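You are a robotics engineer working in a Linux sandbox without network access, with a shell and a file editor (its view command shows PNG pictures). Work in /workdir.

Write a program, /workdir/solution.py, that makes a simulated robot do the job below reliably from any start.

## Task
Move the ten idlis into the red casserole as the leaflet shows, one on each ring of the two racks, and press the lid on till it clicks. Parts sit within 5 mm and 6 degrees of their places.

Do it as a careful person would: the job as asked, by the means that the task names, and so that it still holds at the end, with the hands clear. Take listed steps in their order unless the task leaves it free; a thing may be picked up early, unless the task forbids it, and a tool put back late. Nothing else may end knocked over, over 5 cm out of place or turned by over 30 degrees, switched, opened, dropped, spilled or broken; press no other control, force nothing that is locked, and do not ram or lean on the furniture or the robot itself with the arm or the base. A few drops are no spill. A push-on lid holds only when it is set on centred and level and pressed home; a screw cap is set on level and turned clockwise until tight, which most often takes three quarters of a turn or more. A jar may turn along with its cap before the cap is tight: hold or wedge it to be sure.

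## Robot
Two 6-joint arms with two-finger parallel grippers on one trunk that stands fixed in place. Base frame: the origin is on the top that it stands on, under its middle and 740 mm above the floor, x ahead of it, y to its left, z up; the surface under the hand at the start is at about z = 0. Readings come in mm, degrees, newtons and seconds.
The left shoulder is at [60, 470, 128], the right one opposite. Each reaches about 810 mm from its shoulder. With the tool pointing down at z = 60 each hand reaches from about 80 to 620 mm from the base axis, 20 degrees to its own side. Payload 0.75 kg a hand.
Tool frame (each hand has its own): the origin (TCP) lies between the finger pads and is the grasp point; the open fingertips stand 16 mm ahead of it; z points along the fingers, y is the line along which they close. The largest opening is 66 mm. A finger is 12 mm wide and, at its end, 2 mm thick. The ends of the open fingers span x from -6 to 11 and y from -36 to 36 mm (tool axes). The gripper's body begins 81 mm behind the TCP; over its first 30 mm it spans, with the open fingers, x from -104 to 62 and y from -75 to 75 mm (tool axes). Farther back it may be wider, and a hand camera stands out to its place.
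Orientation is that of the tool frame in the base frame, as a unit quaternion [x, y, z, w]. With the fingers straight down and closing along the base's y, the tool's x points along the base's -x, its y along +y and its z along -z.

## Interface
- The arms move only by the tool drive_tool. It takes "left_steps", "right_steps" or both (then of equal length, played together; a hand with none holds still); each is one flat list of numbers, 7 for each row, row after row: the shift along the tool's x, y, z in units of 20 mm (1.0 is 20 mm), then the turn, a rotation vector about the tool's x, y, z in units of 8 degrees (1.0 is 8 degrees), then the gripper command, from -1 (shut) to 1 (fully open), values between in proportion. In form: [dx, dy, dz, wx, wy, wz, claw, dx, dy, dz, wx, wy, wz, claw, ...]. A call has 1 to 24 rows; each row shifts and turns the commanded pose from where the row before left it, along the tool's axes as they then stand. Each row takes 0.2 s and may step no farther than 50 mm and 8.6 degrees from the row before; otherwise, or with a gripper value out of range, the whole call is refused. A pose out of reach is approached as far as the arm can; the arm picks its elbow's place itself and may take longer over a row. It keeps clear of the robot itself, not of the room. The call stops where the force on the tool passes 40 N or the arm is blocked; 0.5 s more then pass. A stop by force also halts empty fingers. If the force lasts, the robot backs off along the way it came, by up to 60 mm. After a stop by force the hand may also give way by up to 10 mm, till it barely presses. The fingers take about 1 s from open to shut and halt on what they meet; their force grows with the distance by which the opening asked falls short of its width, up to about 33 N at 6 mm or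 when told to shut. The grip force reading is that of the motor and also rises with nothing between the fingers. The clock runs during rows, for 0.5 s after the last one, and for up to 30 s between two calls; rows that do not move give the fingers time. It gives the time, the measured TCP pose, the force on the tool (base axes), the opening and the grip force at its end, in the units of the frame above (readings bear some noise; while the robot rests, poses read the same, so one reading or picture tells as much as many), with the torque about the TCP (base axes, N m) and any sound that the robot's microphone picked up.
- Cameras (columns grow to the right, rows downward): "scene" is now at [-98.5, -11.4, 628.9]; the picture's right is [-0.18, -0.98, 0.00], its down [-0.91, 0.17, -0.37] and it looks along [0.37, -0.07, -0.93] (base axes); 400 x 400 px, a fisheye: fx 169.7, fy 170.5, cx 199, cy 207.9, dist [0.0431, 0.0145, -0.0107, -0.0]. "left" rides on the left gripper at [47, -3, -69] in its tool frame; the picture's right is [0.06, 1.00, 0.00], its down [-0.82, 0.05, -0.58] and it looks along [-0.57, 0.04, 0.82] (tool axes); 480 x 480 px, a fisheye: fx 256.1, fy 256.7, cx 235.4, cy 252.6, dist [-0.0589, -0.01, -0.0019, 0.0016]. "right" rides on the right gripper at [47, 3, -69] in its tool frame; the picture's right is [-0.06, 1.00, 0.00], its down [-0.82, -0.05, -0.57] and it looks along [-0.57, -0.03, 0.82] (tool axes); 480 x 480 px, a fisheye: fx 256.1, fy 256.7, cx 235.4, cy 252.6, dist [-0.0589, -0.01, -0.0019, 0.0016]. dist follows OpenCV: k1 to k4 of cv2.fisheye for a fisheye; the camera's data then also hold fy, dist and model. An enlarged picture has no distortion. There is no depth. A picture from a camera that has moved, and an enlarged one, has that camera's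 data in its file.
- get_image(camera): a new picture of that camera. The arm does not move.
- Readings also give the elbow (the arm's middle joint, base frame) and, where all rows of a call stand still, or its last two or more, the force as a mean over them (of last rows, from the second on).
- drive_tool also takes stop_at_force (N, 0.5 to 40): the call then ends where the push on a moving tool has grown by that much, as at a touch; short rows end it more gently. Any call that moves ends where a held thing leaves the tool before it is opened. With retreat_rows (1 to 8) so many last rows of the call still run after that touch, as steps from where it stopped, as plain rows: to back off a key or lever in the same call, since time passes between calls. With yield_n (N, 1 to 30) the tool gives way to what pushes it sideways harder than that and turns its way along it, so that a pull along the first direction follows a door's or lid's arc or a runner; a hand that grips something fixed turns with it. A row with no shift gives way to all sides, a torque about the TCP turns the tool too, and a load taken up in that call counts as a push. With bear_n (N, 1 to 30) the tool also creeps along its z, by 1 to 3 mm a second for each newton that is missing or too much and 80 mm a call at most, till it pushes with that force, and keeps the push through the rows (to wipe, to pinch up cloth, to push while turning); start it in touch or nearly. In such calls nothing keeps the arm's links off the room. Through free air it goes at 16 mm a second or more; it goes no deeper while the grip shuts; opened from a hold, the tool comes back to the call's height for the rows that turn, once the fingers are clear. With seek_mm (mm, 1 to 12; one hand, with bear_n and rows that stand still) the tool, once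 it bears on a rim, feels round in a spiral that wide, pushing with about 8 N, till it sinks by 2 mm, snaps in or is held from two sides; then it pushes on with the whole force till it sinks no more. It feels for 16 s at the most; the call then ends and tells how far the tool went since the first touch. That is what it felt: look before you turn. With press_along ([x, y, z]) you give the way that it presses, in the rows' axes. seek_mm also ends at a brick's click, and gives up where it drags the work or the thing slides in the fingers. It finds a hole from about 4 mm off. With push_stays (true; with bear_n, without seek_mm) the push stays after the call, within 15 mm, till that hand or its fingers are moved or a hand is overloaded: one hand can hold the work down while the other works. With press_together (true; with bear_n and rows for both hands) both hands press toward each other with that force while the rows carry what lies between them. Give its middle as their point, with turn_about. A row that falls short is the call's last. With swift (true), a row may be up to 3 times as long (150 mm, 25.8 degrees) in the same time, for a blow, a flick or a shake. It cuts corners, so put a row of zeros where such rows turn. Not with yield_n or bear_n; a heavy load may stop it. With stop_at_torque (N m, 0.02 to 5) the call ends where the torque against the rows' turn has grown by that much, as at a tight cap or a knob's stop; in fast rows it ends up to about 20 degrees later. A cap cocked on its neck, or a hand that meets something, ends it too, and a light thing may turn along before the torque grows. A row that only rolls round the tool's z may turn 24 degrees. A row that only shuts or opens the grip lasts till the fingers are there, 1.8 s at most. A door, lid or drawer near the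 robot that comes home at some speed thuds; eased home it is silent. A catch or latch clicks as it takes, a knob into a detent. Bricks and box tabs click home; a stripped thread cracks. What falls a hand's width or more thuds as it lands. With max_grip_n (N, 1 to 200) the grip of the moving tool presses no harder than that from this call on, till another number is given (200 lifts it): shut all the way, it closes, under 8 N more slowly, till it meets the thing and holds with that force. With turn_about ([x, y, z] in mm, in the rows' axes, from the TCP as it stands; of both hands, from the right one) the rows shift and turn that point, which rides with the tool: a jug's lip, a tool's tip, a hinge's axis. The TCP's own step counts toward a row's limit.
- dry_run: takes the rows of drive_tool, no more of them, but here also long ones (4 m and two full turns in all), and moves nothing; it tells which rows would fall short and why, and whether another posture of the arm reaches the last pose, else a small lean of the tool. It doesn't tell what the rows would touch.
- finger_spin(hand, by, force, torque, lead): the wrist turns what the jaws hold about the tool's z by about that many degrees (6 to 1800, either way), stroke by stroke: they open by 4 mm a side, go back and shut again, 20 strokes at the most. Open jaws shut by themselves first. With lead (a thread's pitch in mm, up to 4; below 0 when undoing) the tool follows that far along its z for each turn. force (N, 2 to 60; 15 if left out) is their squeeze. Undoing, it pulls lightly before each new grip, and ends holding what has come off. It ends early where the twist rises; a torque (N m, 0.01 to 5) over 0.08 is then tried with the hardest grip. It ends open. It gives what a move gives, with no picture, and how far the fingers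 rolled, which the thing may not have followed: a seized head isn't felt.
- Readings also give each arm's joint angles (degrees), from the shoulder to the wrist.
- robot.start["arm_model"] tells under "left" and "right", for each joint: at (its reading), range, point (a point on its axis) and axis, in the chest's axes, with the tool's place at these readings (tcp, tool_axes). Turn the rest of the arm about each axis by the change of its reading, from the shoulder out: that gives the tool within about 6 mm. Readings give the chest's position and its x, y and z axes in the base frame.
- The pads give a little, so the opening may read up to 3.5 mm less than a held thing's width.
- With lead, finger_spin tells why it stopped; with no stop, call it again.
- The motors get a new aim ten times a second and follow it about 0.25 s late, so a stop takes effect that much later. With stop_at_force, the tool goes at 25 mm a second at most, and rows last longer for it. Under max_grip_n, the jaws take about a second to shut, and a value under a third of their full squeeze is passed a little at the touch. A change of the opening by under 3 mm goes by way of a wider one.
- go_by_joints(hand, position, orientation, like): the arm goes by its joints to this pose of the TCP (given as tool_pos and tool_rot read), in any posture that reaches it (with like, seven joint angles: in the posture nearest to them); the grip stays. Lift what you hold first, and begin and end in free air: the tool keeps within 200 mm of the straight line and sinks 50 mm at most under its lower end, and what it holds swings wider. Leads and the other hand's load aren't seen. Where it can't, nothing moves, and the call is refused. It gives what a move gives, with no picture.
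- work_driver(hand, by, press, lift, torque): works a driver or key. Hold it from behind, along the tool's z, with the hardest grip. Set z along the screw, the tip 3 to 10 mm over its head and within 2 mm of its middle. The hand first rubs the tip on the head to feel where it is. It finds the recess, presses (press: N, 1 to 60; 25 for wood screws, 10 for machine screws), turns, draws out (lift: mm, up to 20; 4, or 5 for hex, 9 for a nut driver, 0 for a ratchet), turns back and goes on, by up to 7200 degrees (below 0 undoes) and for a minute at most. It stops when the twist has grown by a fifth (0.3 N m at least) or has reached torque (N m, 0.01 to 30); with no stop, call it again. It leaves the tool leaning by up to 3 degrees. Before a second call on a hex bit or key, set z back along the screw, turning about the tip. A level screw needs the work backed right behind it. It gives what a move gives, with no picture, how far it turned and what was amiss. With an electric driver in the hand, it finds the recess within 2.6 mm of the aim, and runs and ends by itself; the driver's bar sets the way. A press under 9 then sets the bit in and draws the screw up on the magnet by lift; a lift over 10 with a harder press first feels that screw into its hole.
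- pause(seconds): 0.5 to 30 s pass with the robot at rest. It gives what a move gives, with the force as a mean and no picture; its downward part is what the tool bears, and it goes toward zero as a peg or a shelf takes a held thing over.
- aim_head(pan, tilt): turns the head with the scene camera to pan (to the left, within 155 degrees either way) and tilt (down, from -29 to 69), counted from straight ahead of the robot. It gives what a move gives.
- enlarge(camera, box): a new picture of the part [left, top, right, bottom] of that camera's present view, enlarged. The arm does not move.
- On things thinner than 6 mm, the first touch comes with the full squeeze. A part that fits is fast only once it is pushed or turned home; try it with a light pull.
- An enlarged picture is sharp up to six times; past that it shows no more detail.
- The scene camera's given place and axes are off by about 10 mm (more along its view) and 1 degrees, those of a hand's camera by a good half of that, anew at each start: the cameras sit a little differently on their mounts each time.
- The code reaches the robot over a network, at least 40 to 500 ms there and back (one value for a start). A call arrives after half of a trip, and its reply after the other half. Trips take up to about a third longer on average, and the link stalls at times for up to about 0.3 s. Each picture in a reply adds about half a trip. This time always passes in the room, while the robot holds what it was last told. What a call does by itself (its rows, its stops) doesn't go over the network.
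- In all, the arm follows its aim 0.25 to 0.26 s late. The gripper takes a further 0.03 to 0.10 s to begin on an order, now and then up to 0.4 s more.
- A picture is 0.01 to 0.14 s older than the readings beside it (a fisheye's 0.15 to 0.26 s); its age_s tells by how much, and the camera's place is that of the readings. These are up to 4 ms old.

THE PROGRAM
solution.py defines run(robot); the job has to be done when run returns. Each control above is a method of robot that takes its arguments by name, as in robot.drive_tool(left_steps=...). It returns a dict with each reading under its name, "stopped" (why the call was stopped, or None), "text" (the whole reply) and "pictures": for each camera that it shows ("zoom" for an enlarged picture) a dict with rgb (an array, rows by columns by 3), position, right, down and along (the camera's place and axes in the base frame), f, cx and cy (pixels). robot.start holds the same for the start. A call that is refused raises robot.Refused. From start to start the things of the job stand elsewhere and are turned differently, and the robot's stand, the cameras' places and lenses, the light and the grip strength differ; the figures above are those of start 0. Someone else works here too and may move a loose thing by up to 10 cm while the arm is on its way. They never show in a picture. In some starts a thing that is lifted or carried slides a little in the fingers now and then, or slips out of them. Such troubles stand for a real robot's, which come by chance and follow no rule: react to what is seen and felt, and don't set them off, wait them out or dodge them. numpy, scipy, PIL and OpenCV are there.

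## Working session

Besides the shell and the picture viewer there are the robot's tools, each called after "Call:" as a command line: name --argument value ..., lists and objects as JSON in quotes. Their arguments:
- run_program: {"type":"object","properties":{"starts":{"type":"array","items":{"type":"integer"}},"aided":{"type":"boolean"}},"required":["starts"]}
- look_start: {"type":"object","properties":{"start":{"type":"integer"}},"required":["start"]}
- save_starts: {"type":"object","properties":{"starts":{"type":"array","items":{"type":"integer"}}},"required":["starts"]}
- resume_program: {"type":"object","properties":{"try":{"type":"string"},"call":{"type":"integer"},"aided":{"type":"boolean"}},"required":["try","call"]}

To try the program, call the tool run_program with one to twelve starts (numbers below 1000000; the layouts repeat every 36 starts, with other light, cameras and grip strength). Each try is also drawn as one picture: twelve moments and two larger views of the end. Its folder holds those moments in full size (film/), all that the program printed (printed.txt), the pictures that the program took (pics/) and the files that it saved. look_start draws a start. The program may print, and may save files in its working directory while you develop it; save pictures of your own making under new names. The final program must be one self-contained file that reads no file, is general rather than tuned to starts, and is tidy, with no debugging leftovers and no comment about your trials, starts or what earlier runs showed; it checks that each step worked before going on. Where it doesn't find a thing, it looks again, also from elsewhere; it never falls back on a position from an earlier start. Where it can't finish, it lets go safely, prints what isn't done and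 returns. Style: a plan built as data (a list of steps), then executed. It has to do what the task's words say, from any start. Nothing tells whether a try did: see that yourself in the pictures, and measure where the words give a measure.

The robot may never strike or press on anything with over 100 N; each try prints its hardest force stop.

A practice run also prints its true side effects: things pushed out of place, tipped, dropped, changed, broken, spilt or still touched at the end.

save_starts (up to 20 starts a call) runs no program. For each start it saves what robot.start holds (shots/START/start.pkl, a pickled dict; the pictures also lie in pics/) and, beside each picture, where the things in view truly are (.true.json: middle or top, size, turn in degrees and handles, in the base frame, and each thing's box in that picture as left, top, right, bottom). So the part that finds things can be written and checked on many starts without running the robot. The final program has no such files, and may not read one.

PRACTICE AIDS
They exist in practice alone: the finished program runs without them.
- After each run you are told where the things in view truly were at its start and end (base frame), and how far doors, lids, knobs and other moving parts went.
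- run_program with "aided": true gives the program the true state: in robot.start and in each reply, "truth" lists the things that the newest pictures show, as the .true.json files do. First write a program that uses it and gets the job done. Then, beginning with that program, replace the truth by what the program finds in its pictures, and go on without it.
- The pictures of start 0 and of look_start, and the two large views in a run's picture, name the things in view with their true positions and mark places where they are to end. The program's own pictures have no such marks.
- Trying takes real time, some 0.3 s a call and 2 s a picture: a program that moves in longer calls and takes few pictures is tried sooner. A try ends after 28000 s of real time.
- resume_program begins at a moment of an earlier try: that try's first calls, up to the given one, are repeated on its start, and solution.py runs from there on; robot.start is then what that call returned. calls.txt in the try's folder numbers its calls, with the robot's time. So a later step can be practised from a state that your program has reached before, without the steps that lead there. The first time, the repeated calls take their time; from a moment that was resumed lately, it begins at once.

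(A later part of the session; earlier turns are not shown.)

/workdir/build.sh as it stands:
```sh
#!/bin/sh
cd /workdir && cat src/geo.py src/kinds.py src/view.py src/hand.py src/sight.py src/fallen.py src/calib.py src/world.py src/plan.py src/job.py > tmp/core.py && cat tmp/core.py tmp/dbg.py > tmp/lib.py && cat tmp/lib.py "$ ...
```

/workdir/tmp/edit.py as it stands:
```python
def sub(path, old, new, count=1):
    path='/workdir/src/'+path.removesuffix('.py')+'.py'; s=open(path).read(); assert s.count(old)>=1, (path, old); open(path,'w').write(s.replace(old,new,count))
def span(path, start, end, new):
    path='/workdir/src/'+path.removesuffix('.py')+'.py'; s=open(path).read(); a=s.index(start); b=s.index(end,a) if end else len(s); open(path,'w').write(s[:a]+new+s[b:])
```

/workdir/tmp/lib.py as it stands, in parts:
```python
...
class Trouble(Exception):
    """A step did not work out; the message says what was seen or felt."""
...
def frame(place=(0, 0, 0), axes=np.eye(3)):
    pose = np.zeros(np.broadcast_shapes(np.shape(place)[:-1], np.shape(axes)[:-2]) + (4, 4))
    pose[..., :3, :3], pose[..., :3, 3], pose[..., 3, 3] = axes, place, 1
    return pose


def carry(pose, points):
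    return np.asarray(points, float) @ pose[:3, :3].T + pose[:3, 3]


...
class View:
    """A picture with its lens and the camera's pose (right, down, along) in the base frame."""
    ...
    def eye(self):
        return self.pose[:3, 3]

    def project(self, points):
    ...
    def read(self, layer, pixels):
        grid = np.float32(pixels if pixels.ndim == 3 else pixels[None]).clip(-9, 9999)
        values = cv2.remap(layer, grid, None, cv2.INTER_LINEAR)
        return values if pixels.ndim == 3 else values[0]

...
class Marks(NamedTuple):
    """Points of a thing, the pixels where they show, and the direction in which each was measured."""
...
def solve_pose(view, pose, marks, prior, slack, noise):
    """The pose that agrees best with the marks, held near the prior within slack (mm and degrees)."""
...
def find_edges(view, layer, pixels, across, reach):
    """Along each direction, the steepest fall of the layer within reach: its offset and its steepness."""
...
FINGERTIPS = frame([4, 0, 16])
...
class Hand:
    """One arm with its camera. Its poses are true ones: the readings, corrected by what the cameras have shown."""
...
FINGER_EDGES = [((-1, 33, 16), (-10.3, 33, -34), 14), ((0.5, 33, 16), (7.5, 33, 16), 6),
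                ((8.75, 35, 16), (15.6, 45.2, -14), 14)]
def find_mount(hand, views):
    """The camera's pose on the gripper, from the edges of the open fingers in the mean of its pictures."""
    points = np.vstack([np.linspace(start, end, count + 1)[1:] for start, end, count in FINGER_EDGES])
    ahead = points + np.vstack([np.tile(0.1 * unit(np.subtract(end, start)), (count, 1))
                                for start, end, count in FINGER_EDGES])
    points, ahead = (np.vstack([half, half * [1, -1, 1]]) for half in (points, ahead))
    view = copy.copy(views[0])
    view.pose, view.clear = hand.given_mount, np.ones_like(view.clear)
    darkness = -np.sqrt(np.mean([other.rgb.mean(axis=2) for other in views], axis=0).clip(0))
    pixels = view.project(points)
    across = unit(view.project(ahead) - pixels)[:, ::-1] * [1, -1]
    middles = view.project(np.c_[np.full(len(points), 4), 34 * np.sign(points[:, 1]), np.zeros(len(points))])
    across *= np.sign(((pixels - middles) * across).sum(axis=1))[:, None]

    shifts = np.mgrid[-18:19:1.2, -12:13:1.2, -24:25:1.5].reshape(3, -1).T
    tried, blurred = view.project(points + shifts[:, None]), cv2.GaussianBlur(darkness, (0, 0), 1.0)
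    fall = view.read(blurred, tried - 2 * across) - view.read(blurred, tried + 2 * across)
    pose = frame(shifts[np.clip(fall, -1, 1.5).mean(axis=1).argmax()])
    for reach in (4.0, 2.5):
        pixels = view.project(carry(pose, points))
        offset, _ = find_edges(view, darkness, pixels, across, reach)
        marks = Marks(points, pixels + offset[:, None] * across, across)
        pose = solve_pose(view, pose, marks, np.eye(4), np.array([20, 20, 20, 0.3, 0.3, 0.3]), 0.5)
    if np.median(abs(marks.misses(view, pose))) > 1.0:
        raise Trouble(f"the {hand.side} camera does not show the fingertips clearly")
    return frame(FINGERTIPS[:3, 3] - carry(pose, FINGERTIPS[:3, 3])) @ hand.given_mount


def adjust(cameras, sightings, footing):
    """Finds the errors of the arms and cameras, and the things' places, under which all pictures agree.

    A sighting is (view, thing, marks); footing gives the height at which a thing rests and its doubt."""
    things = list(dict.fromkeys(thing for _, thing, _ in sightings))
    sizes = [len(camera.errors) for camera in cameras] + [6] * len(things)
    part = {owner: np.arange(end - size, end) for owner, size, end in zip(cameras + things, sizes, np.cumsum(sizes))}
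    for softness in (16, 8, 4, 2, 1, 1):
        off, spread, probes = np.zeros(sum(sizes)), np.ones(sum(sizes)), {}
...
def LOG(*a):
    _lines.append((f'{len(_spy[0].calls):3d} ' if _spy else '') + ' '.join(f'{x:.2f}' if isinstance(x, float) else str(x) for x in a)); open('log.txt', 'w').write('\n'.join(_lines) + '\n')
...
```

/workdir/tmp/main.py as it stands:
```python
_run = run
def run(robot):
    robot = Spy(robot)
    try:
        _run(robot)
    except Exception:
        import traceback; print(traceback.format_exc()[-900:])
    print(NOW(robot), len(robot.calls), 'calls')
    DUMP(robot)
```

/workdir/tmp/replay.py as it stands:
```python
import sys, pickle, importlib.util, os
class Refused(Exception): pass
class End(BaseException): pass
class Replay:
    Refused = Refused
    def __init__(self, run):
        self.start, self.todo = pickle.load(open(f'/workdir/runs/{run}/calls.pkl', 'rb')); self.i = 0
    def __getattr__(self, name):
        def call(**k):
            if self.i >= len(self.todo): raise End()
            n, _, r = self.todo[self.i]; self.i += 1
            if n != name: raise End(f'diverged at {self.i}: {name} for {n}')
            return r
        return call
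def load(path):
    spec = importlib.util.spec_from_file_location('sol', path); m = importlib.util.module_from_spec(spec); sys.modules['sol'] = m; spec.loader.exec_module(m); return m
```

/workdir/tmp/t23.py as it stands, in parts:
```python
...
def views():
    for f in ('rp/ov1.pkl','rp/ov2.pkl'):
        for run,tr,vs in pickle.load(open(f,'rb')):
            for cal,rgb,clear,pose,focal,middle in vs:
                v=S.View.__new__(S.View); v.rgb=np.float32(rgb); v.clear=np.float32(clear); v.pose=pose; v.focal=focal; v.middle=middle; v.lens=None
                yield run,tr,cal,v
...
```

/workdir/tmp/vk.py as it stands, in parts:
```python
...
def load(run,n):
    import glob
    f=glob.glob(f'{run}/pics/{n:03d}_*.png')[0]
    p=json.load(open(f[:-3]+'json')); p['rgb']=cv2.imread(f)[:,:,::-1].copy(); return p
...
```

View /workdir/tmp/a.png

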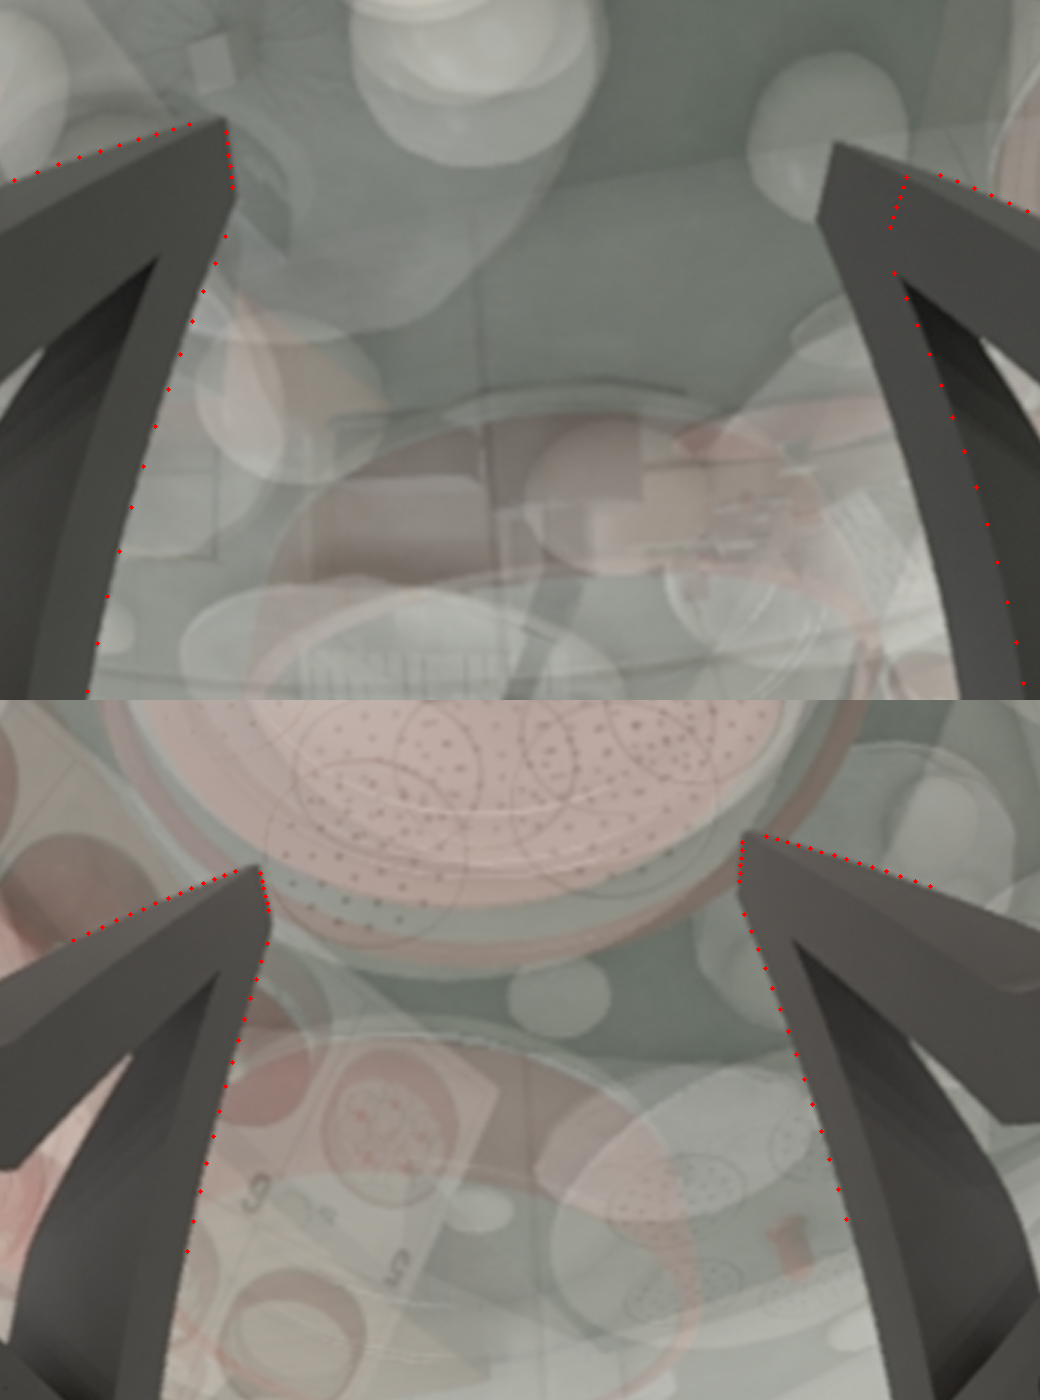

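```bash
cd /workdir; cat src/view.py; cat runs/029_start95/pics/012_left.json 2>/dev/null || ls runs/029_start95/pics | head -40
```

```text
# ---------------------------------------------------------------- pictures

class View:
    """A picture with its lens and the camera's pose (right, down, along) in the base frame."""

    def __init__(self, picture, camera=None):
        rgb = np.asarray(picture["rgb"], np.float32)
        self.rgb = rgb * np.float32(200 / max(np.percentile(rgb[..., 0], 98), 120))
        self.clear = np.ones(rgb.shape[:2], np.float32)
        axes = np.array([picture["right"], picture["down"], picture["along"]], float).T
        self.camera, self.reported = camera, frame(picture["position"], Rotation.from_matrix(axes).as_matrix())
        self.pose = camera.true_camera(self.reported, camera.errors) if camera else self.reported
        self.focal = np.array([picture["f"], picture.get("fy", picture["f"])])
        self.middle = np.array([picture["cx"], picture["cy"]])
        self.lens = np.asarray(picture["dist"], float) if "dist" in picture else None

    @property
    def eye(self):
        return self.pose[:3, 3]

    def project(self, points):
        local = (np.asarray(points, float) - self.eye) @ self.pose[:3, :3]
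        if self.lens is None:
            return local[..., :2] / np.maximum(local[..., 2:], 1e-3) * self.focal + self.middle
        aside = np.hypot(local[..., 0], local[..., 1]) + 1e-9
        angle = np.minimum(np.arctan2(aside, local[..., 2]), 1.5)
        square, (k1, k2, k3, k4) = angle**2, self.lens
        bent = angle * (1 + square * (k1 + square * (k2 + square * (k3 + square * k4))))
        return local[..., :2] * (bent / aside)[..., None] * self.focal + self.middle

    def layer(self, tint):
        return self.rgb @ np.float32(tint)

    def read(self, layer, pixels):
        grid = np.float32(pixels if pixels.ndim == 3 else pixels[None]).clip(-9, 9999)
        values = cv2.remap(layer, grid, None, cv2.INTER_LINEAR)
        return values if pixels.ndim == 3 else values[0]

    def shows(self, pixels):
        return self.read(self.clear, pixels) > 0.99

    def hide(self, points):
        """Marks the part of the picture that a convex body with these points covers."""
        cv2.fillConvexPoly(self.clear, cv2.convexHull(self.project(points).round().astype(np.int32)), 0)

    def flat_pixels(self, pose, half, step):
        """Where a square grid in the pose's xy plane lies in the picture (rows along y), and its scale."""
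        scale = np.arange(-half, half + step / 2, step)
        x, y = np.meshgrid(scale, scale)
        return self.project(carry(pose, np.dstack([x, y, np.zeros_like(x)]))), scale


class Marks(NamedTuple):
    """Points of a thing, the pixels where they show, and the direction in which each was measured."""
    points: np.ndarray
    pixels: np.ndarray
    across: np.ndarray

    def misses(self, view, pose):
        return ((view.project(carry(pose, self.points)) - self.pixels) * self.across).sum(axis=1)

    def slopes(self, view, pose):
        """How the misses change as the pose is nudged."""
        points = carry(pose, self.points)
        shifted = view.project(points + 0.1 * np.eye(3)[:, None]) - view.project(points)
        slope = (shifted * self.across).sum(axis=2).T / 0.1
        return np.c_[slope, np.radians(np.cross(points - pose[:3, 3], slope))]


class Fit(NamedTuple):
    """A pose found in a picture; shown and matched are the shares in view and, of that, in agreement."""
    pose: np.ndarray
    marks: Marks
    shown: float
    matched: float


def solve_pose(view, pose, marks, prior, slack, noise):
    """The pose that agrees best with the marks, held near the prior within slack (mm and degrees)."""
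    slopes, stiffness = marks.slopes(view, pose), 1 / np.square(slack)
    first, before, change = marks.misses(view, pose), change_between(prior, pose), np.zeros(6)
    for softness in (4, 2, 1, 1, 1, 1):
        weighted = slopes.T * trust(first + slopes @ change, softness * noise)
        change = -np.linalg.solve(weighted @ slopes + np.diag(stiffness), weighted @ first + stiffness * before)
    return nudged(pose, change)


def find_edges(view, layer, pixels, across, reach):
    """Along each direction, the steepest fall of the layer within reach: its offset and its steepness."""
    step = 0.25
    offsets = np.arange(-reach - 2, reach + 2 + step / 2, step)
    lines = pixels[:, None] + offsets[:, None] * across[:, None]
    fall = -ndimage.gaussian_filter1d(view.read(layer, lines), 0.7 / step, axis=1, order=1) / step
    peak = (fall >= np.roll(fall, 1, 1)) & (fall > np.roll(fall, -1, 1)) & (abs(offsets) <= reach)
    fall = fall * peak * view.shows(lines)
    best = (np.sqrt(np.maximum(fall, 0)) * (1 - 0.5 * (offsets / reach)**2)).argmax(axis=1)
    return offsets[best], fall[np.arange(len(best)), best]


def fit_outline(view, kind, prior, slack, reach=6.0):
    """Follows the outline of a thing from a pose that is right within about reach."""
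    layer, across, pose = view.layer(kind.tint), circle(1, count=72)[:, :2], prior
    slack = np.r_[slack[:5], 0.1]
    scale = view.focal[0] / np.linalg.norm(prior[:3, 3] - view.eye)
    for width in np.maximum(scale * reach * np.array([1, 0.6, 0.3, 0, 0]), 2.0):
        outline = view.project(carry(pose, kind.outline))
        farthest = (outline @ across.T).argmax(axis=0)
        pixels = outline[farthest]
        offset, fall = find_edges(view, layer, pixels, across, width)
        shown = view.shows(pixels + 2 * across) & view.shows(pixels - 2 * across)
        good = shown & (fall > 2.5)
        marks = Marks(kind.outline[farthest][good], (pixels + offset[:, None] * across)[good], across[good])
        if good.sum() < 12:
            return Fit(prior, marks, shown.mean(), 0.0)
        pose = solve_pose(view, pose, marks, prior, slack, max(0.6, width / 4))
    close = abs(marks.misses(view, pose)) < max(0.8, 0.6 * scale)
    return Fit(pose, marks, shown.mean(), close.sum() / shown.sum())


def find_round(view, kind, around, half, count):
    """Up to count poses near another, in its plane, where the picture shows a ring like this kind's outline."""
    radius, height = kind.profile[0]
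    step = max(1.0, half / 250, radius / 60)
    pixels, scale = view.flat_pixels(around @ frame([0, 0, height]), half + radius + 10, step)
    flat = cv2.GaussianBlur(view.read(view.layer(kind.tint), pixels), (0, 0), 1.2)
    shown = cv2.erode(view.shows(pixels).astype(np.float32), np.ones((5, 5)))
    slope = np.dstack([cv2.Sobel(flat, cv2.CV_32F, *order) / 8 for order in ((1, 0), (0, 1))])
    steep = np.linalg.norm(slope, axis=2)
    slope *= (shown / (cv2.dilate(steep, np.ones((3, 3))) + 3))[..., None]
    side = int(1.2 * radius / step) + 2
    spokes = np.dstack(np.mgrid[-side:side + 1, -side:side + 1][::-1]) * step
    length = np.linalg.norm(spokes, axis=2)
    score = 0
    for grown in (0.95, 1.0, 1.05, 1.1):
        band = np.exp(-((length - grown * radius) / step)**2 / 4)
        kernel = (-unit(spokes) * (band / band.sum())[..., None]).astype(np.float32)
        score = np.maximum(score, sum(cv2.filter2D(slope[..., i], -1, kernel[..., i]) for i in range(2)))
    score[np.hypot(*np.meshgrid(scale, scale)) > half] = 0
    size = int(radius / step) | 1
    row, column = np.nonzero((score == cv2.dilate(score, np.ones((size, size)))) & (score > 0.12))
    best = np.argsort(-score[row, column])[:count]
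    return [around @ frame([scale[column[i]], scale[row[i]], 0]) for i in best]


def colours_on(view, pose, points):
    pixels = view.project(carry(pose, points))
    return view.read(view.rgb, pixels)[view.shows(pixels)]


def redness(colours):
    return (colours[:, 0] - colours[:, 1]) / (colours[:, 0] + colours[:, 1] + 16)


# ---------------------------------------------------------------- racks

def find_holes(view, pose, half):
    """Small dark spots in the pose's plane, as points of that plane."""
    step = 0.5
    pixels, scale = view.flat_pixels(pose, half, step)
    grey = np.log(view.read(view.rgb.mean(axis=2), pixels) + 8)
    fine = cv2.GaussianBlur(grey, (0, 0), 0.7 / step)
    around = cv2.morphologyEx(fine, cv2.MORPH_CLOSE, cv2.getStructuringElement(cv2.MORPH_ELLIPSE, (11, 11)))
    bend = cv2.GaussianBlur(grey, (0, 0), 1.1 / step)
    xx, yy, xy = (cv2.Sobel(bend, cv2.CV_32F, *order) for order in ((2, 0), (0, 2), (1, 1)))
    spot = (xx + yy) / 2 - np.hypot((xx - yy) / 2, xy)
    peaks = (spot == cv2.dilate(spot, np.ones((9, 9)))) & (spot > 0.012) & (around - fine > 0.08) & (around > 3.6)
    peaks[[0, -1]] = peaks[:, [0, -1]] = False
    row, column = np.nonzero(peaks)

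    def between(before, after):
        return (after - before) / (2 * (2 * spot[row, column] - before - after) + 1e-9)

    x = scale[column] + step * between(spot[row, column - 1], spot[row, column + 1])
    y = scale[row] + step * between(spot[row - 1, column], spot[row + 1, column])
    return np.c_[x, y, np.zeros_like(x)]


def guess_holes(holes, half, reach):
    """Lays the pattern of five rings over the spots; gives its shift and where each of its holes should be."""
    size = 2 * int(half) + 1
    votes = np.histogram2d(holes[:, 1], holes[:, 0], size, [[-size / 2, size / 2]] * 2)[0].astype(np.float32)
    radius = np.hypot(*np.mgrid[-28:29, -28:29])
    bands = [sum(np.exp(-(radius - r * grow)**2 / 2) for r in (7, 15, 23)) for grow in (0.94, 1.0, 1.06)]
    ring = np.max([cv2.filter2D(votes, -1, (band - 0.45 * (radius < 28)).astype(np.float32)) for band in bands], 0)
    near = cv2.dilate(np.maximum(ring, 0)**2, np.ones((9, 9)))
    allowed = np.hypot(*(np.mgrid[:size, :size] - size // 2)) <= reach
    best = (-1,)
    for yaw in range(-36, 36, 3):
        middles = RINGS @ turn("z", yaw).T
        total = sum(np.roll(near, (-round(y), -round(x)), (0, 1)) for x, y, _ in middles)
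        total = cv2.GaussianBlur(total, (0, 0), 2.5) * allowed
        row, column = np.unravel_index(total.argmax(), total.shape)
        best = max(best, (total[row, column], yaw, column, row))
    _, yaw, column, row = best
    middles = RINGS @ turn("z", yaw).T + [column, row, -RACK_THICKNESS]
    for middle in middles:
        left, top = np.clip(np.round(middle[:2]).astype(int) - 7, 0, size - 15)
        patch = ring[top:top + 15, left:left + 15]
        if patch.max() > 4:
            middle[:2] = np.add([left, top], np.unravel_index(patch.argmax(), patch.shape)[::-1])
    guess = (middles[:, None] + RING_HOLES @ turn("z", yaw).T).reshape(-1, 3) - [size // 2, size // 2, 0]
    return frame([column - size // 2, row - size // 2, 0], turn("z", yaw)), guess


def shift_holes(tree):
    """Slides the pattern a little to where most of its holes have a spot; gives the same as guess_holes."""
    shifts = np.mgrid[-7:7.1:1.0, -7:7.1:1.0, 0:1].reshape(3, -1).T
    guesses = HOLES * [1, 1, 0] + shifts[:, None]
    best = np.exp(-tree.query(guesses, distance_upper_bound=3)[0]**2 / 2).sum(axis=1).argmax()
    return frame(shifts[best]), guesses[best]


def fit_rack(view, prior, slack, reach=0):
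    """A rack's pose from its holes. With reach it is sought that far around and at any turn; else followed."""
    half, face = 100 + reach, prior @ frame([0, 0, RACK_THICKNESS])
    spots = find_holes(view, face, half)
    if len(spots) < 6:
        return Fit(prior, None, 0.0, 0.0)
    tree, pixels = spatial.cKDTree(spots), view.project(carry(face, spots))
    shift, guess = guess_holes(spots, half, reach) if reach else shift_holes(tree)
    pose = anchor = prior @ shift
    for gate, noise in ((3.5, 1.5), (2.5, 0.7), (1.5, 0.4), (1.2, 0.4)):
        distance, nearest = tree.query(guess)
        hit = distance < gate
        if hit.sum() < 6:
            return Fit(prior, None, 0.0, 0.0)
        marks = Marks(np.repeat(HOLES[hit], 2, 0), np.repeat(pixels[nearest[hit]], 2, 0),
                      np.tile(np.eye(2), (hit.sum(), 1)))
        pose = solve_pose(view, pose, marks, anchor, slack, noise)
        rays = (carry(pose, HOLES) - view.eye) @ face[:3, :3]
        eye = (view.eye - face[:3, 3]) @ face[:3, :3]
        guess = eye - rays * eye[2] / rays[:, 2:]
    shown = view.shows(view.project(carry(pose, HOLES)))
    return Fit(pose, marks, shown.mean(), (hit & shown).sum() / max(shown.sum(), 1))


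def bare_rings(fit):
    """The numbers of the rings whose holes a rack's fit has found."""
    points = fit.marks.points[::2] if fit.marks else np.zeros((0, 3))
    return [number for number, ring in enumerate(RINGS) if (np.linalg.norm(points - ring, axis=1) < 30).sum() >= 14]


def follow(view, kind, prior, slack):
    """The pose of a thing that should be within a few mm of the prior, or None if the picture shows otherwise."""
    if kind in RACKS:
        fit = max((fit_rack(view, prior, slack, reach) for reach in (0, 10)), key=lambda fit: fit.matched)
        LOG("   follow", kind.name, round(fit.shown, 2), round(fit.matched, 2), bare_rings(fit), change_between(prior, fit.pose))
        return fit.pose if bare_rings(fit) and fit.matched > 0.5 else None
    fit = fit_outline(view, kind, prior, slack)
    LOG("   follow", kind.name, round(fit.shown, 2), round(fit.matched, 2), change_between(prior, fit.pose))
    return fit.pose if fit.matched > (0.4 if kind is IDLI else 0.6) else None
000_left.json
000_left.png
000_right.json
000_right.png
000_scene.json
000_scene.png
004_scene.json
004_scene.png
005_zoom.json
005_zoom.png
006_zoom.json
006_zoom.png
007_zoom.json
007_zoom.png
008_zoom.json
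008_zoom.png
010_left.json
010_left.png
013_zoom.json
013_zoom.png
014_left.json
014_left.png
017_left.json
017_left.png
019_left.json
019_left.png
022_left.json
022_left.png
026_right.json
026_right.png
028_right.json
028_right.png
031_zoom.json
031_zoom.png
032_right.json
032_right.png
035_right.json
035_right.png
037_right.json
037_right.png
```

```bash
cd /workdir; cat runs/029_start95/pics/010_left.json; echo; cat runs/029_start95/pics/000_left.json; echo; ls -d runs/0{18,19,20,22,23,24,25,26,27,29}_* | wc -l; ls runs/020_*/pics | grep -c left.png; python - <<'E'
import pickle
s=pickle.load(open('shots/0/start.pkl','rb')); print({k:v for k,v in s['pictures']['left'].items() if k!='rgb'}, s['left_tool_pos'], s['left_tool_rot'])
E
head -5 runs/029_start95/calls.txt
```

```text
{"position": [318.1, 482.1, 217.9], "right": [-0.1194, 0.9929, 0.0033], "down": [0.8122, 0.0958, 0.5754], "along": [0.571, 0.0714, -0.8179], "f": 256.1, "cx": 235.4, "cy": 252.6, "fy": 256.7, "dist": [-0.0589, -0.01, -0.0019, 0.0016], "model": "fisheye", "age_s": 0.181}
{"position": [248.5, 367.7, 433.6], "right": [-0.0608, 0.9982, 0.0062], "down": [0.8233, 0.0466, 0.5657], "along": [0.5643, 0.0394, -0.8246], "f": 256.1, "cx": 235.4, "cy": 252.6, "fy": 256.7, "dist": [-0.0589, -0.01, -0.0019, 0.0016], "model": "fisheye", "age_s": 0.201}
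91
0
{'position': array([269.1, 155.4, 303.4]), 'right': array([-0.0554,  0.9984,  0.0136]), 'down': array([0.8229, 0.0379, 0.567 ]), 'along': array([ 0.5655,  0.0426, -0.8236]), 'f': 256.1, 'cx': 235.4, 'cy': 252.6, 'fy': 256.7, 'dist': array([-0.0589, -0.01  , -0.0019,  0.0016]), 'model': 'fisheye', 'age_s': 0.195} [315.3, 158.5, 234.8] [0.003, 1.0, 0.005, -0.005]
1 1.4 s go_by_joints
2 2.6 s go_by_joints
3 3.8 s aim_head
4 3.9 s get_image
5 4.1 s enlargels: cannot access 'runs/020_*/pics': No such file or directory
```

```bash
cd /workdir/tmp; cat > mount_data.py <<'E'
from replay import *
import cv2, glob, json
S=load('/workdir/tmp/lib.py'); np=S.np
class R: start=pickle.load(open('/workdir/shots/0/start.pkl','rb'))
data=[];seen=set()
for d in sorted(glob.glob('/workdir/runs/*/pics'))[::-1]:
    st=d.split('start')[-1].split('/')[0]
    if st in seen or int(d.split('/')[-2][:3])<15: continue
    out=[]
    for side in ('left','right'):
        fs=sorted(glob.glob(d+f'/*_{side}.png'))[1:6]
        if len(fs)<5: continue
        pics=[dict(json.load(open(f[:-4]+'.json')),rgb=cv2.imread(f)[...,::-1]) for f in fs]
        out.append((d.split('/')[-2],side,pics))
    if len(out)==2: seen.add(st); data+=out
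pickle.dump(data,open('mount_data.pkl','wb')); print(len(data))
E
python mount_data.py; ls -la mount_data.pkl; for s in 0 5 9 17; do cat /workdir/shots/$s/pics/000_left.json | cut -c130-; echo; done
```

```text
50
-rw-r--r-- 1 agent agent 172887989 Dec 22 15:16 mount_data.pkl
, -0.8236], "f": 256.1, "cx": 235.4, "cy": 252.6, "fy": 256.7, "dist": [-0.0589, -0.01, -0.0019, 0.0016], "model": "fisheye", "age_s": 0.195}

3, -0.8242], "f": 256.1, "cx": 235.4, "cy": 252.6, "fy": 256.7, "dist": [-0.0589, -0.01, -0.0019, 0.0016], "model": "fisheye", "age_s": 0.217}

 -0.8242], "f": 256.1, "cx": 235.4, "cy": 252.6, "fy": 256.7, "dist": [-0.0589, -0.01, -0.0019, 0.0016], "model": "fisheye", "age_s": 0.164}

8, -0.8244], "f": 256.1, "cx": 235.4, "cy": 252.6, "fy": 256.7, "dist": [-0.0589, -0.01, -0.0019, 0.0016], "model": "fisheye", "age_s": 0.169}
```

```bash
cd /workdir/tmp; cp -r ../src ../old/src_029; python - <<'E'
from edit import *
span('calib', "    shifts = np.mgrid[-18:19", "def adjust(", '''    blurred = cv2.GaussianBlur(darkness, (0, 0), 1.0)

    def contrast(pixels, width):
        return np.clip(view.read(blurred, pixels - width * across) - view.read(blurred, pixels + width * across), -1, 1.5)

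    def refined(pose):
        for reach in (5.0, 3.5, 2.5):
            pixels = view.project(carry(pose, points))
            offset, _ = find_edges(view, darkness, pixels, across, reach)
            marks = Marks(points, pixels + offset[:, None] * across, across)
            pose = solve_pose(view, pose, marks, np.eye(4), np.array([20, 20, 20, 0.3, 0.3, 0.3]), 0.5)
        shown = contrast(view.project(carry(pose, points)), 2).clip(0)
        return np.sqrt(np.bincount(edge_of, shown) / np.bincount(edge_of)), pose

    shifts = np.moveaxis(np.mgrid[-21:22:1.2, -12:13:1.2, -27:28:1.5], 0, -1)
    scores = np.array([contrast(view.project(points + sheet.reshape(-1, 1, 3)), 3).mean(axis=1) for sheet in shifts])
    scores = scores.reshape(shifts.shape[:3])
    peaks = scores == ndimage.maximum_filter(scores, 3)
    fits = [refined(frame(shift)) for shift in shifts[peaks][np.argsort(-scores[peaks])[:12]]]
    clarity, pose = max(fits, key=lambda fit: fit[0].sum())
    LOG("mount", hand.side, pose[:3, 3], 10 * clarity, np.array([10 * c.mean() for c, p in fits if np.linalg.norm((p - pose)[:3, 3]) > 3]))
    if clarity.min() < 0.5:
        raise Trouble(f"the {hand.side} camera does not show the fingertips clearly")
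    return frame(FINGERTIPS[:3, 3] - carry(pose, FINGERTIPS[:3, 3])) @ hand.given_mount


''')
sub('calib', """    view = copy.copy(views[0])
""", """    edge_of = np.repeat(np.arange(6), 2 * [count for *_, count in FINGER_EDGES])
    view = copy.copy(views[0])
""")
E
cd ..; ./build.sh tmp/main.py; cd tmp; cp ../runs/029_start95/solution.py lib029.py; cat > t22.py <<'E'
from replay import *
import time
O=load('/workdir/tmp/lib029.py'); S=load('/workdir/tmp/lib.py'); np=S.np
L=[]; S.LOG=lambda *a:L.append(a)
class R: start=pickle.load(open('/workdir/shots/0/start.pkl','rb'))
for run,side,pics in pickle.load(open('mount_data.pkl','rb')):
    hand=S.Hand(R,side); views=[S.View(p) for p in pics]; t=time.time()
    try: m=S.find_mount(hand,views)
    except S.Trouble as e: print(run,e,L[-1]); continue
    t=time.time()-t
    o=O.find_mount(hand,views)
    print(run,side[0],(m-o)[:3,3],*L[-1][2:4],round(L[-1][3].mean(),1),np.sort(L[-1][4])[::-1][:2],'%.1fs'%t)
E
python t22.py
```

```text
029_start96 l [-0.  0. -0.] [-4.7 -2.5 -6.8] [12.2 12.2 12.2 12.2 12.2 12.2] 12.2 [10.2 10.2] 0.1s
029_start96 r [-0.  0. -0.] [ 0.4 -4.  -1.9] [12.1 12.2 12.1 12.2 12.2 12.1] 12.2 [9.6 9.3] 0.1s
029_start95 l [  3.3   3.7 -10.8] [ 10.2   2.5 -10.4] [12.2 12.2 12.2 12.2 12.2 12.1] 12.2 [10.   9.7] 0.1s
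029_start95 r [ 0. -0.  0.] [-0.3 -0.4  8.5] [12.2 11.9 11.9 12.2 12.2 11.4] 12.0 [10. 10.] 0.1s
029_start94 l [ 0.  0. -0.] [-5.4 -0.   5.8] [12.2 12.2 12.2 12.2 12.2 12.2] 12.2 [10.5 10.3] 0.1s
029_start94 r [ 0. -0. -0.] [-1.3  1.5  3.7] [12.2 12.2 12.  12.2 12.2 12.2] 12.2 [10.2  9.7] 0.1s
029_start93 l [ 0. -0. -0.] [-1.4  4.9 -6.9] [12.2 12.2 12.1 12.2 12.2 12.2] 12.2 [10.3 10.1] 0.1s
029_start93 r [-0.  0.  0.] [ 9.3  1.5 -2.2] [12.2 12.2 11.9 12.2 12.2 12.2] 12.2 [9.9 9.9] 0.1s
029_start92 l [0. 0. 0.] [-8.4 -1.3  4.7] [12.2 12.2 12.2 12.2 12.2 12.2] 12.2 [10.4 10.4] 0.1s
029_start92 r [0. 0. 0.] [-3.5 -2.5 -3.3] [12.2 12.2 11.7 12.2 12.2 12.2] 12.1 [10. 10.] 0.1s
029_start91 l [0. 0. 0.] [ 6.  -1.7  2.3] [12.2 12.2 12.2 12.2 12.2 12.2] 12.2 [10.   9.9] 0.1s
029_start91 r [ 0.  0. -0.] [ 5.2 -1.5 -2.9] [12.1 12.2 11.1 12.2 12.2 11.9] 11.9 [9.7 9.1] 0.1s
029_start90 l [0. 0. 0.] [-3.3  4.8 -6.2] [12.1 12.2 12.2 12.2 12.2 12.2] 12.2 [10.1  9. ] 0.1s
029_start90 r [-0.  0. -0.] [-6.6 -3.3  9.8] [11.9 12.1 11.7 12.2 12.2 12.2] 12.1 [10.3  9.7] 0.1s
029_start89 l [ 0. -0. -0.] [-6.5  5.7 12. ] [12.2 12.2 12.2 12.2 12.2 12.1] 12.2 [10.5 10.5] 0.1s
029_start89 r [-0. -0. -0.] [-2.5 -1.8  7. ] [11.9 12.2 12.1 12.2 12.2 11.5] 12.0 [9.9 9.9] 0.1s
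029_start88 l [ 0.  0. -0.] [-2.8  1.5 -0.5] [12.2 12.2 12.2 12.2 12.2 12.2] 12.2 [10.6 10.6] 0.1s
029_start88 r [0. 0. 0.] [-3.2 -1.   4.7] [12.1 12.2 12.  12.2 12.2 12.2] 12.2 [10.2 10.2] 0.1s
029_start87 l [-0. -0. -0.] [-6.9  0.9 11.6] [12.2 12.2 12.2 12.2 12.2 12.2] 12.2 [10.3 10. ] 0.1s
029_start87 r [0. 0. 0.] [ 8.9 -2.7 -4. ] [11.5 12.2 11.6 12.2 12.2 11.7] 11.9 [10.1  9. ] 0.1s
029_start86 l [-0.  0.  0.] [-4.2  1.6 -0.6] [12.2 12.2 12.2 12.2 11.6 12.2] 12.1 [10.5 10.5] 0.1s
029_start86 r [-0.  0.  0.] [ 3.7 -2.7  6. ] [12.2 12.2 10.8 12.2 12.2 12.2] 12.0 [9.9 9.9] 0.1s
029_start83 l [ 0. -0. -0.] [ 9.8  2.6 -8.8] [12.2 12.2 12.2 12.2 11.2 11.9] 12.0 [10.1 10.1] 0.1s
029_start83 r [-0. -0.  0.] [ 3.8 -0.3 -6. ] [12.2 12.2  9.2 12.1 12.2 10.5] 11.4 [9.2 9. ] 0.1s
027_start85 l [ 0. -0. -0.] [-6.9 -4.1  2.7] [12.2 12.2 12.2 12.  10.3 10.8] 11.7 [10.5  9.4] 0.1s
027_start85 r [-0.  0. -0.] [-3.1  0.7 -0.1] [12.2 12.2 12.2 12.2 12.2 12.2] 12.2 [10. 10.] 0.1s
027_start84 l [ 0.  0. -0.] [-8.1  2.3 10.9] [12.2 12.2 12.2 12.1 12.2 12.2] 12.2 [10.4 10.3] 0.1s
027_start84 r [ 0. -0. -0.] [ 1.4 -1.3 -5.4] [10.9  8.6 12.2 12.2 12.2 12.2] 11.4 [10.4 10.4] 0.1s
027_start82 l [ 0. -0.  0.] [ 0.6  1.8 -0.8] [12.2 12.2 12.2 12.1 12.2 11. ] 12.0 [10.1  9.5] 0.1s
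027_start82 r [-0. -0. -0.] [-0.6  3.1  0.2] [12.1 10.9 12.1 12.2 12.2 11.3] 11.8 [10. 10.] 0.1s
027_start81 l [-0.  0.  0.] [-1.  -3.3 -5. ] [12.2 10.7 11.8 12.2 11.6 11.8] 11.7 [10.1 10.1] 0.1s
027_start81 r [-0.  0.  0.] [-6.6  4.3  4.5] [11.7 12.2  9.1 12.2 12.2 11.9] 11.6 [10. 10.] 0.1s
027_start80 l [-0. -0. -0.] [-1.6  2.4 -0.1] [12.2 12.2 12.2 12.2 12.2 12.1] 12.2 [10.5 10.5] 0.1s
027_start80 r [ 0. -0.  0.] [ 10.1   0.5 -13.8] [12.  12.2 11.8 12.2 12.2 12.1] 12.1 [10.1  9.7] 0.1s
026_start79 l [-0.  0.  0.] [-5.5  3.2  1. ] [12.2 12.2 12.2 12.2 12.2 12.2] 12.2 [10.1  9.4] 0.1s
026_start79 r [-0. -0.  0.] [ 2.5  3.3 -0.1] [12.1 12.2 12.2 12.2 12.2 12.2] 12.2 [10.1  9.9] 0.1s
026_start78 l [-0.  0.  0.] [-5.3 -3.9  8.4] [12.2 12.2 12.2 12.2 12.2 12.2] 12.2 [10.5 10.5] 0.1s
026_start78 r [-0. -0.  0.] [-3.8 -2.9 -0.2] [11.5  8.4  9.3 12.2 12.2 11.7] 10.9 [10.   8.8] 0.1s
026_start77 l [-0. -0.  0.] [-0.   2.8  1.8] [12.  10.7 12.  12.2 11.6 12.2] 11.8 [9.8 9.7] 0.1s
026_start77 r [0. 0. 0.] [-2.3 -2.2  2.5] [11.8 12.2 12.2 12.2 12.2 12.2] 12.2 [10.4  9.3] 0.1s
026_start76 l [-0.  0. -0.] [-5.  -3.6 13. ] [12.2 12.  12.2 12.2 12.2 12.2] 12.2 [10.3 10.3] 0.1s
026_start76 r [-0.  0.  0.] [-1.   3.3  3.2] [12.2 12.2 11.8 12.2 12.2 12.2] 12.2 [10.2 10.2] 0.1s
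026_start75 l [-0.  0.  0.] [-7.3 -3.1 11.3] [12.2 11.4 12.1 12.2 12.2 12.2] 12.1 [10.6 10.6] 0.1s
026_start75 r [ 0. -0. -0.] [-4.8 -0.4 -0.3] [12.2 12.1 12.2 12.1 12.2 11. ] 12.0 [9.9 9.9] 0.1s
026_start74 l [ 0. -0. -0.] [-3.5  2.7 -0.7] [12.2 12.2 12.2 12.2 12.2 12.2] 12.2 [10.3 10.3] 0.1s
026_start74 r [ 0. -0. -0.] [-1.  -0.3 -1.2] [12.2 12.2 12.1 12.2 12.2 11.9] 12.2 [9.4 9.4] 0.1s
026_start73 l [0. 0. 0.] [ 4.7 -2.1 -0.1] [12.2 12.2 12.2 12.2 12.2 12.2] 12.2 [10.2  9.8] 0.1s
026_start73 r [ 0.  0. -0.] [ 4.8  2.5 -8.9] [12.1 12.2 12.  12.2 12.2 12. ] 12.1 [9.9 9.2] 0.1s
026_start72 l [0.  0.1 0.2] [-4.4  4.3  1.1] [12.2 12.2 12.2 12.2 12.2 12.2] 12.2 [10.1  9.5] 0.1s
026_start72 r [ 0. -0. -0.] [ 6.8  2.2 -2.9] [12.2 12.2 10.3 12.2 12.2 11.9] 11.9 [9.7 9.7] 0.1s
```

```bash
cd /workdir; cat runs/0[12]*/log.txt 2>/dev/null | grep " calib " | awk '{print $2,$3,$6}' | sort -k3 -n | tail -8; grep -B14 -A22 "does not get down" runs/029_start90/log.txt | cut -c1-170; echo ------; grep -B14 -A12 "no ring of" runs/029_start92/log.txt | cut -c1-170; echo -----; grep -B16 -A14 "not to be seen at its" runs/029_start96/log.txt | cut -c1-170
```

```text
calib left 0.43
calib left 0.43
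calib left 0.44
calib left 0.44
calib left 0.44
calib left 0.46
calib left 0.50
calib left 0.75
177 tier small rack [3, 4] 2 [0.8 1.  1.2]
177 LAID 1.16 off [-1.3 -0.1 -0.2] off [-1.4  0.8 -0.6]
177 STEP lay idli 4 of 5 on the small rack t=270
181    saw idli 1.00 0.99 [216.3 249.8  -0.3] off [-3.8 -1.1 -0.1]
182    settle left 46.68 [-0.3 -0.6  1.8]
183    follow idli 1.00 0.97 [ 0.3 -0.  -0.7 -0.2 -0.5  0. ]
184    settle left 27.68 [ 0.3 -1.1  0.5]
185    final left 20.68 [-0.6  0.5  0.7]
186 grasp idli left 50.60 14.80
188    follow idli 0.64 0.96 [ 0.6 -0.1 -0.4 -0.7 -1.2  0. ]
188 hold 50.90 [2.7 0.2 7.5] off [-4.  -0.3  9.4] 
190    glance 0.90 0.76
192    settle left 32.46 [ 0.9 -0.5  0.2]
193    final left 22.46 [ 1.  -1.5  5.8]
193 TROUBLE the left hand does not get down to its place
200 survey {'small rack': 1, 'idli': 9, 'casserole': 1, 'lid': 1, 'large rack': 1, 'steamer plate': 2} 6 0
202    glance 0.90 0.83
204    settle left 32.46 [-1.4  1.5  0.7]
205    final left 22.46 [-2.5 -0.9  4.7]
206    opened [ 0.5  0.5 -6.1]
212 survey {'small rack': 1, 'idli': 10, 'casserole': 1, 'lid': 1, 'large rack': 1, 'steamer plate': 2} 7 0
214    saw casserole 0.88 1.00 [ 310.6 -135.2   -0.1] off [-2.3 -0.2 -0. ]
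214    ring 60 [3, 4] [-0.5  0.6 -0.7  0.4  0.2 -0.3] off [-1.9  0.7 -1.6]
214    found [0.9 3.2 1. ]
214 tier small rack [3, 4] 3 [0.8 1.  1.2]
214 STEP lay idli 4 of 5 on the small rack t=334
216    glance 0.50 1.28
218    saw idli 1.00 0.88 [130.3   9.9   0.3] off [-2.7  0.   0.1]
219    settle right 46.85 [ 0.8  0.3 -1.7]
220    follow idli 1.00 0.93 [ 0.1  0.4 -0.3  0.4  0.8 -0. ]
221    settle right 27.85 [-1.2  0.7 -0.8]
222    final right 20.85 [-1.7  0.2  1.1]
223 grasp idli right 52.00 15.28
225    follow idli 0.69 0.94 [-1.3  0.4 -0.8  0.8  1.7  0. ]
225 hold 52.00 [ 4.8 -0.5  7.3] off [-1.8  0.2 -0.2] 
228    glance 0.92 0.81
229    follow idli 0.71 0.63 [ 1.1  0.1 -0.7  0.3 -1.6 -0. ]
------
111    found [0.9]
111 tier small rack [0, 2] 1 [0.9]
111 LAID 0.92 off [1.3 0.9 0.8] off [2.3 1.9 0.2]
111 STEP lay idli 2 of 5 on the small rack t=188
114    glance 0.69 0.10
116    saw idli 1.00 0.97 [333.   49.4   5.7] off [-0.7  2.2  0.2]
116    saw idli 1.00 0.90 [232.8  20.1   2.8] off [-0.7  1.2  0.7]
117    settle right 49.30 [0.6 0.  1.3]
118    follow idli 1.00 0.93 [-0.2  0.7  0.4  0.   0.2  0. ]
119    settle right 30.30 [-0.9  0.2 -0.6]
120    final right 23.30 [-0.9 -0.2 -1.3]
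121 grasp idli right 49.70 10.34
123    follow idli 0.65 1.00 [-1.3  1.3  1.1 -2.7  0.  -0. ]
123 hold 49.70 [5.6 0.1 2.8] off [-0.6  0.9  1.9] 
123 TROUBLE no ring of the small rack is free and within reach
130 survey {'small rack': 1, 'idli': 9, 'casserole': 1, 'lid': 1, 'large rack': 1, 'steamer plate': 2} 8 0
132    glance 1.00 0.19
134    settle right 28.48 [-0.   0.2 -0.3]
135    final right 18.48 [ 0.5 -0.3  1.2]
136    opened [ 1.4 -7.2  1.5]
142 survey {'small rack': 1, 'idli': 10, 'casserole': 1, 'lid': 1, 'large rack': 1, 'steamer plate': 2} 9 0
144    saw casserole 0.89 1.00 [ 262.6 -151.3    0.6] off [1.7 0.9 0.2]
144    ring 120 [0, 2, 3, 4] [ 0.3 -1.1 -0.  -0.2 -0.3 -0.2] off [2.8 1.1 0.1]
144    found [3.6]
144 tier small rack [0, 2, 3, 4] 1 [0.9]
144 STEP lay idli 2 of 5 on the small rack t=245
146    glance 1.00 0.38
-----
505    final right 20.60 [ 0.3 -0.6  0.3]
506 grasp idli right 51.50 15.30
508    follow idli 0.67 0.98 [-0.3 -1.6 -0.5 -2.1  0.3 -0. ]
508 hold 51.50 [ 4.  -0.6  5.3] off [ 4.4 -0.2 -0.2] 
510    glance 0.97 0.59
511    follow idli 0.67 0.56 [ 5.3  0.1  3.3 -3.7 -0.6 -0. ]
511 hold 51.50 [ 7.  -2.   3.1] off [ 8.9 -0.7  0.9] 
511    ring 38 [4] [ 0.9 -0.6 -1.7 -0.1 -0.2 -0.1] off [ 5.  -2.6 -1.6]
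512    settle right 95.04 [-2.6  0.5 -0.9]
513    settle right 95.04 [-0.6  1.1 -0.7]
514    settle right 74.04 [-0.2 -0.6 -0.1]
515    final right 68.04 [-0.1 -0.5  1.1]
516    opened [ 0.1 -0.  -0.1]
518    ring 27 [] [ 0.5 -0.   1.2 -0.1  0.5 -0.1] off [ 5.7 -2.6 -0.5]
518    found [0.8 0.6 4.4 0.5]
518 tier large rack [] 4 [0.8 0.4 0.4 0.3 1.3]
518 TROUBLE the idli is not to be seen at its place on the rack
525 survey {'small rack': 1, 'idli': 10, 'large rack': 1, 'casserole': 1, 'lid': 1, 'steamer plate': 2} 0 0
527    saw casserole 0.88 1.00 [ 354.  -153.4   -0.5] off [ 3.9 -3.4 -0.1]
527    ring 11 [] [-8.2 -0.2  0.7  0.1  0.5 -0.3] off [-2.8 -3.5 -1. ]
527    pentagon [-0.7  0.3  0. ] -0.23
527    found [1.1 2.3 3.2 2.6 0.7]
527 tier large rack [] 5 [0.8 0.4 0.4 0.3 1.3]
527 STEP set the lid on t=896
529    saw casserole 0.88 1.00 [ 354.1 -153.4   -0.3] off [ 4.1 -3.3 -0.1]
529    ring 9 [] [ 2.5 -6.9  0.9  0.   0.5 -0.4] off [  7.4 -10.6  -0.7]
529    pentagon [-0.1 -0.   0. ] 0.05
529    found [1.1 3.2 2.3 0.6 2.6]
529 tier large rack [] 5 [0.8 0.4 0.4 0.3 1.3]
531    saw lid 0.62 1.00 [ 296.7 -673.5   -0.3] off [ 0.6 -2.4 -0.1]
532    settle right 80.50 [-1.8  0.   1.2]
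```

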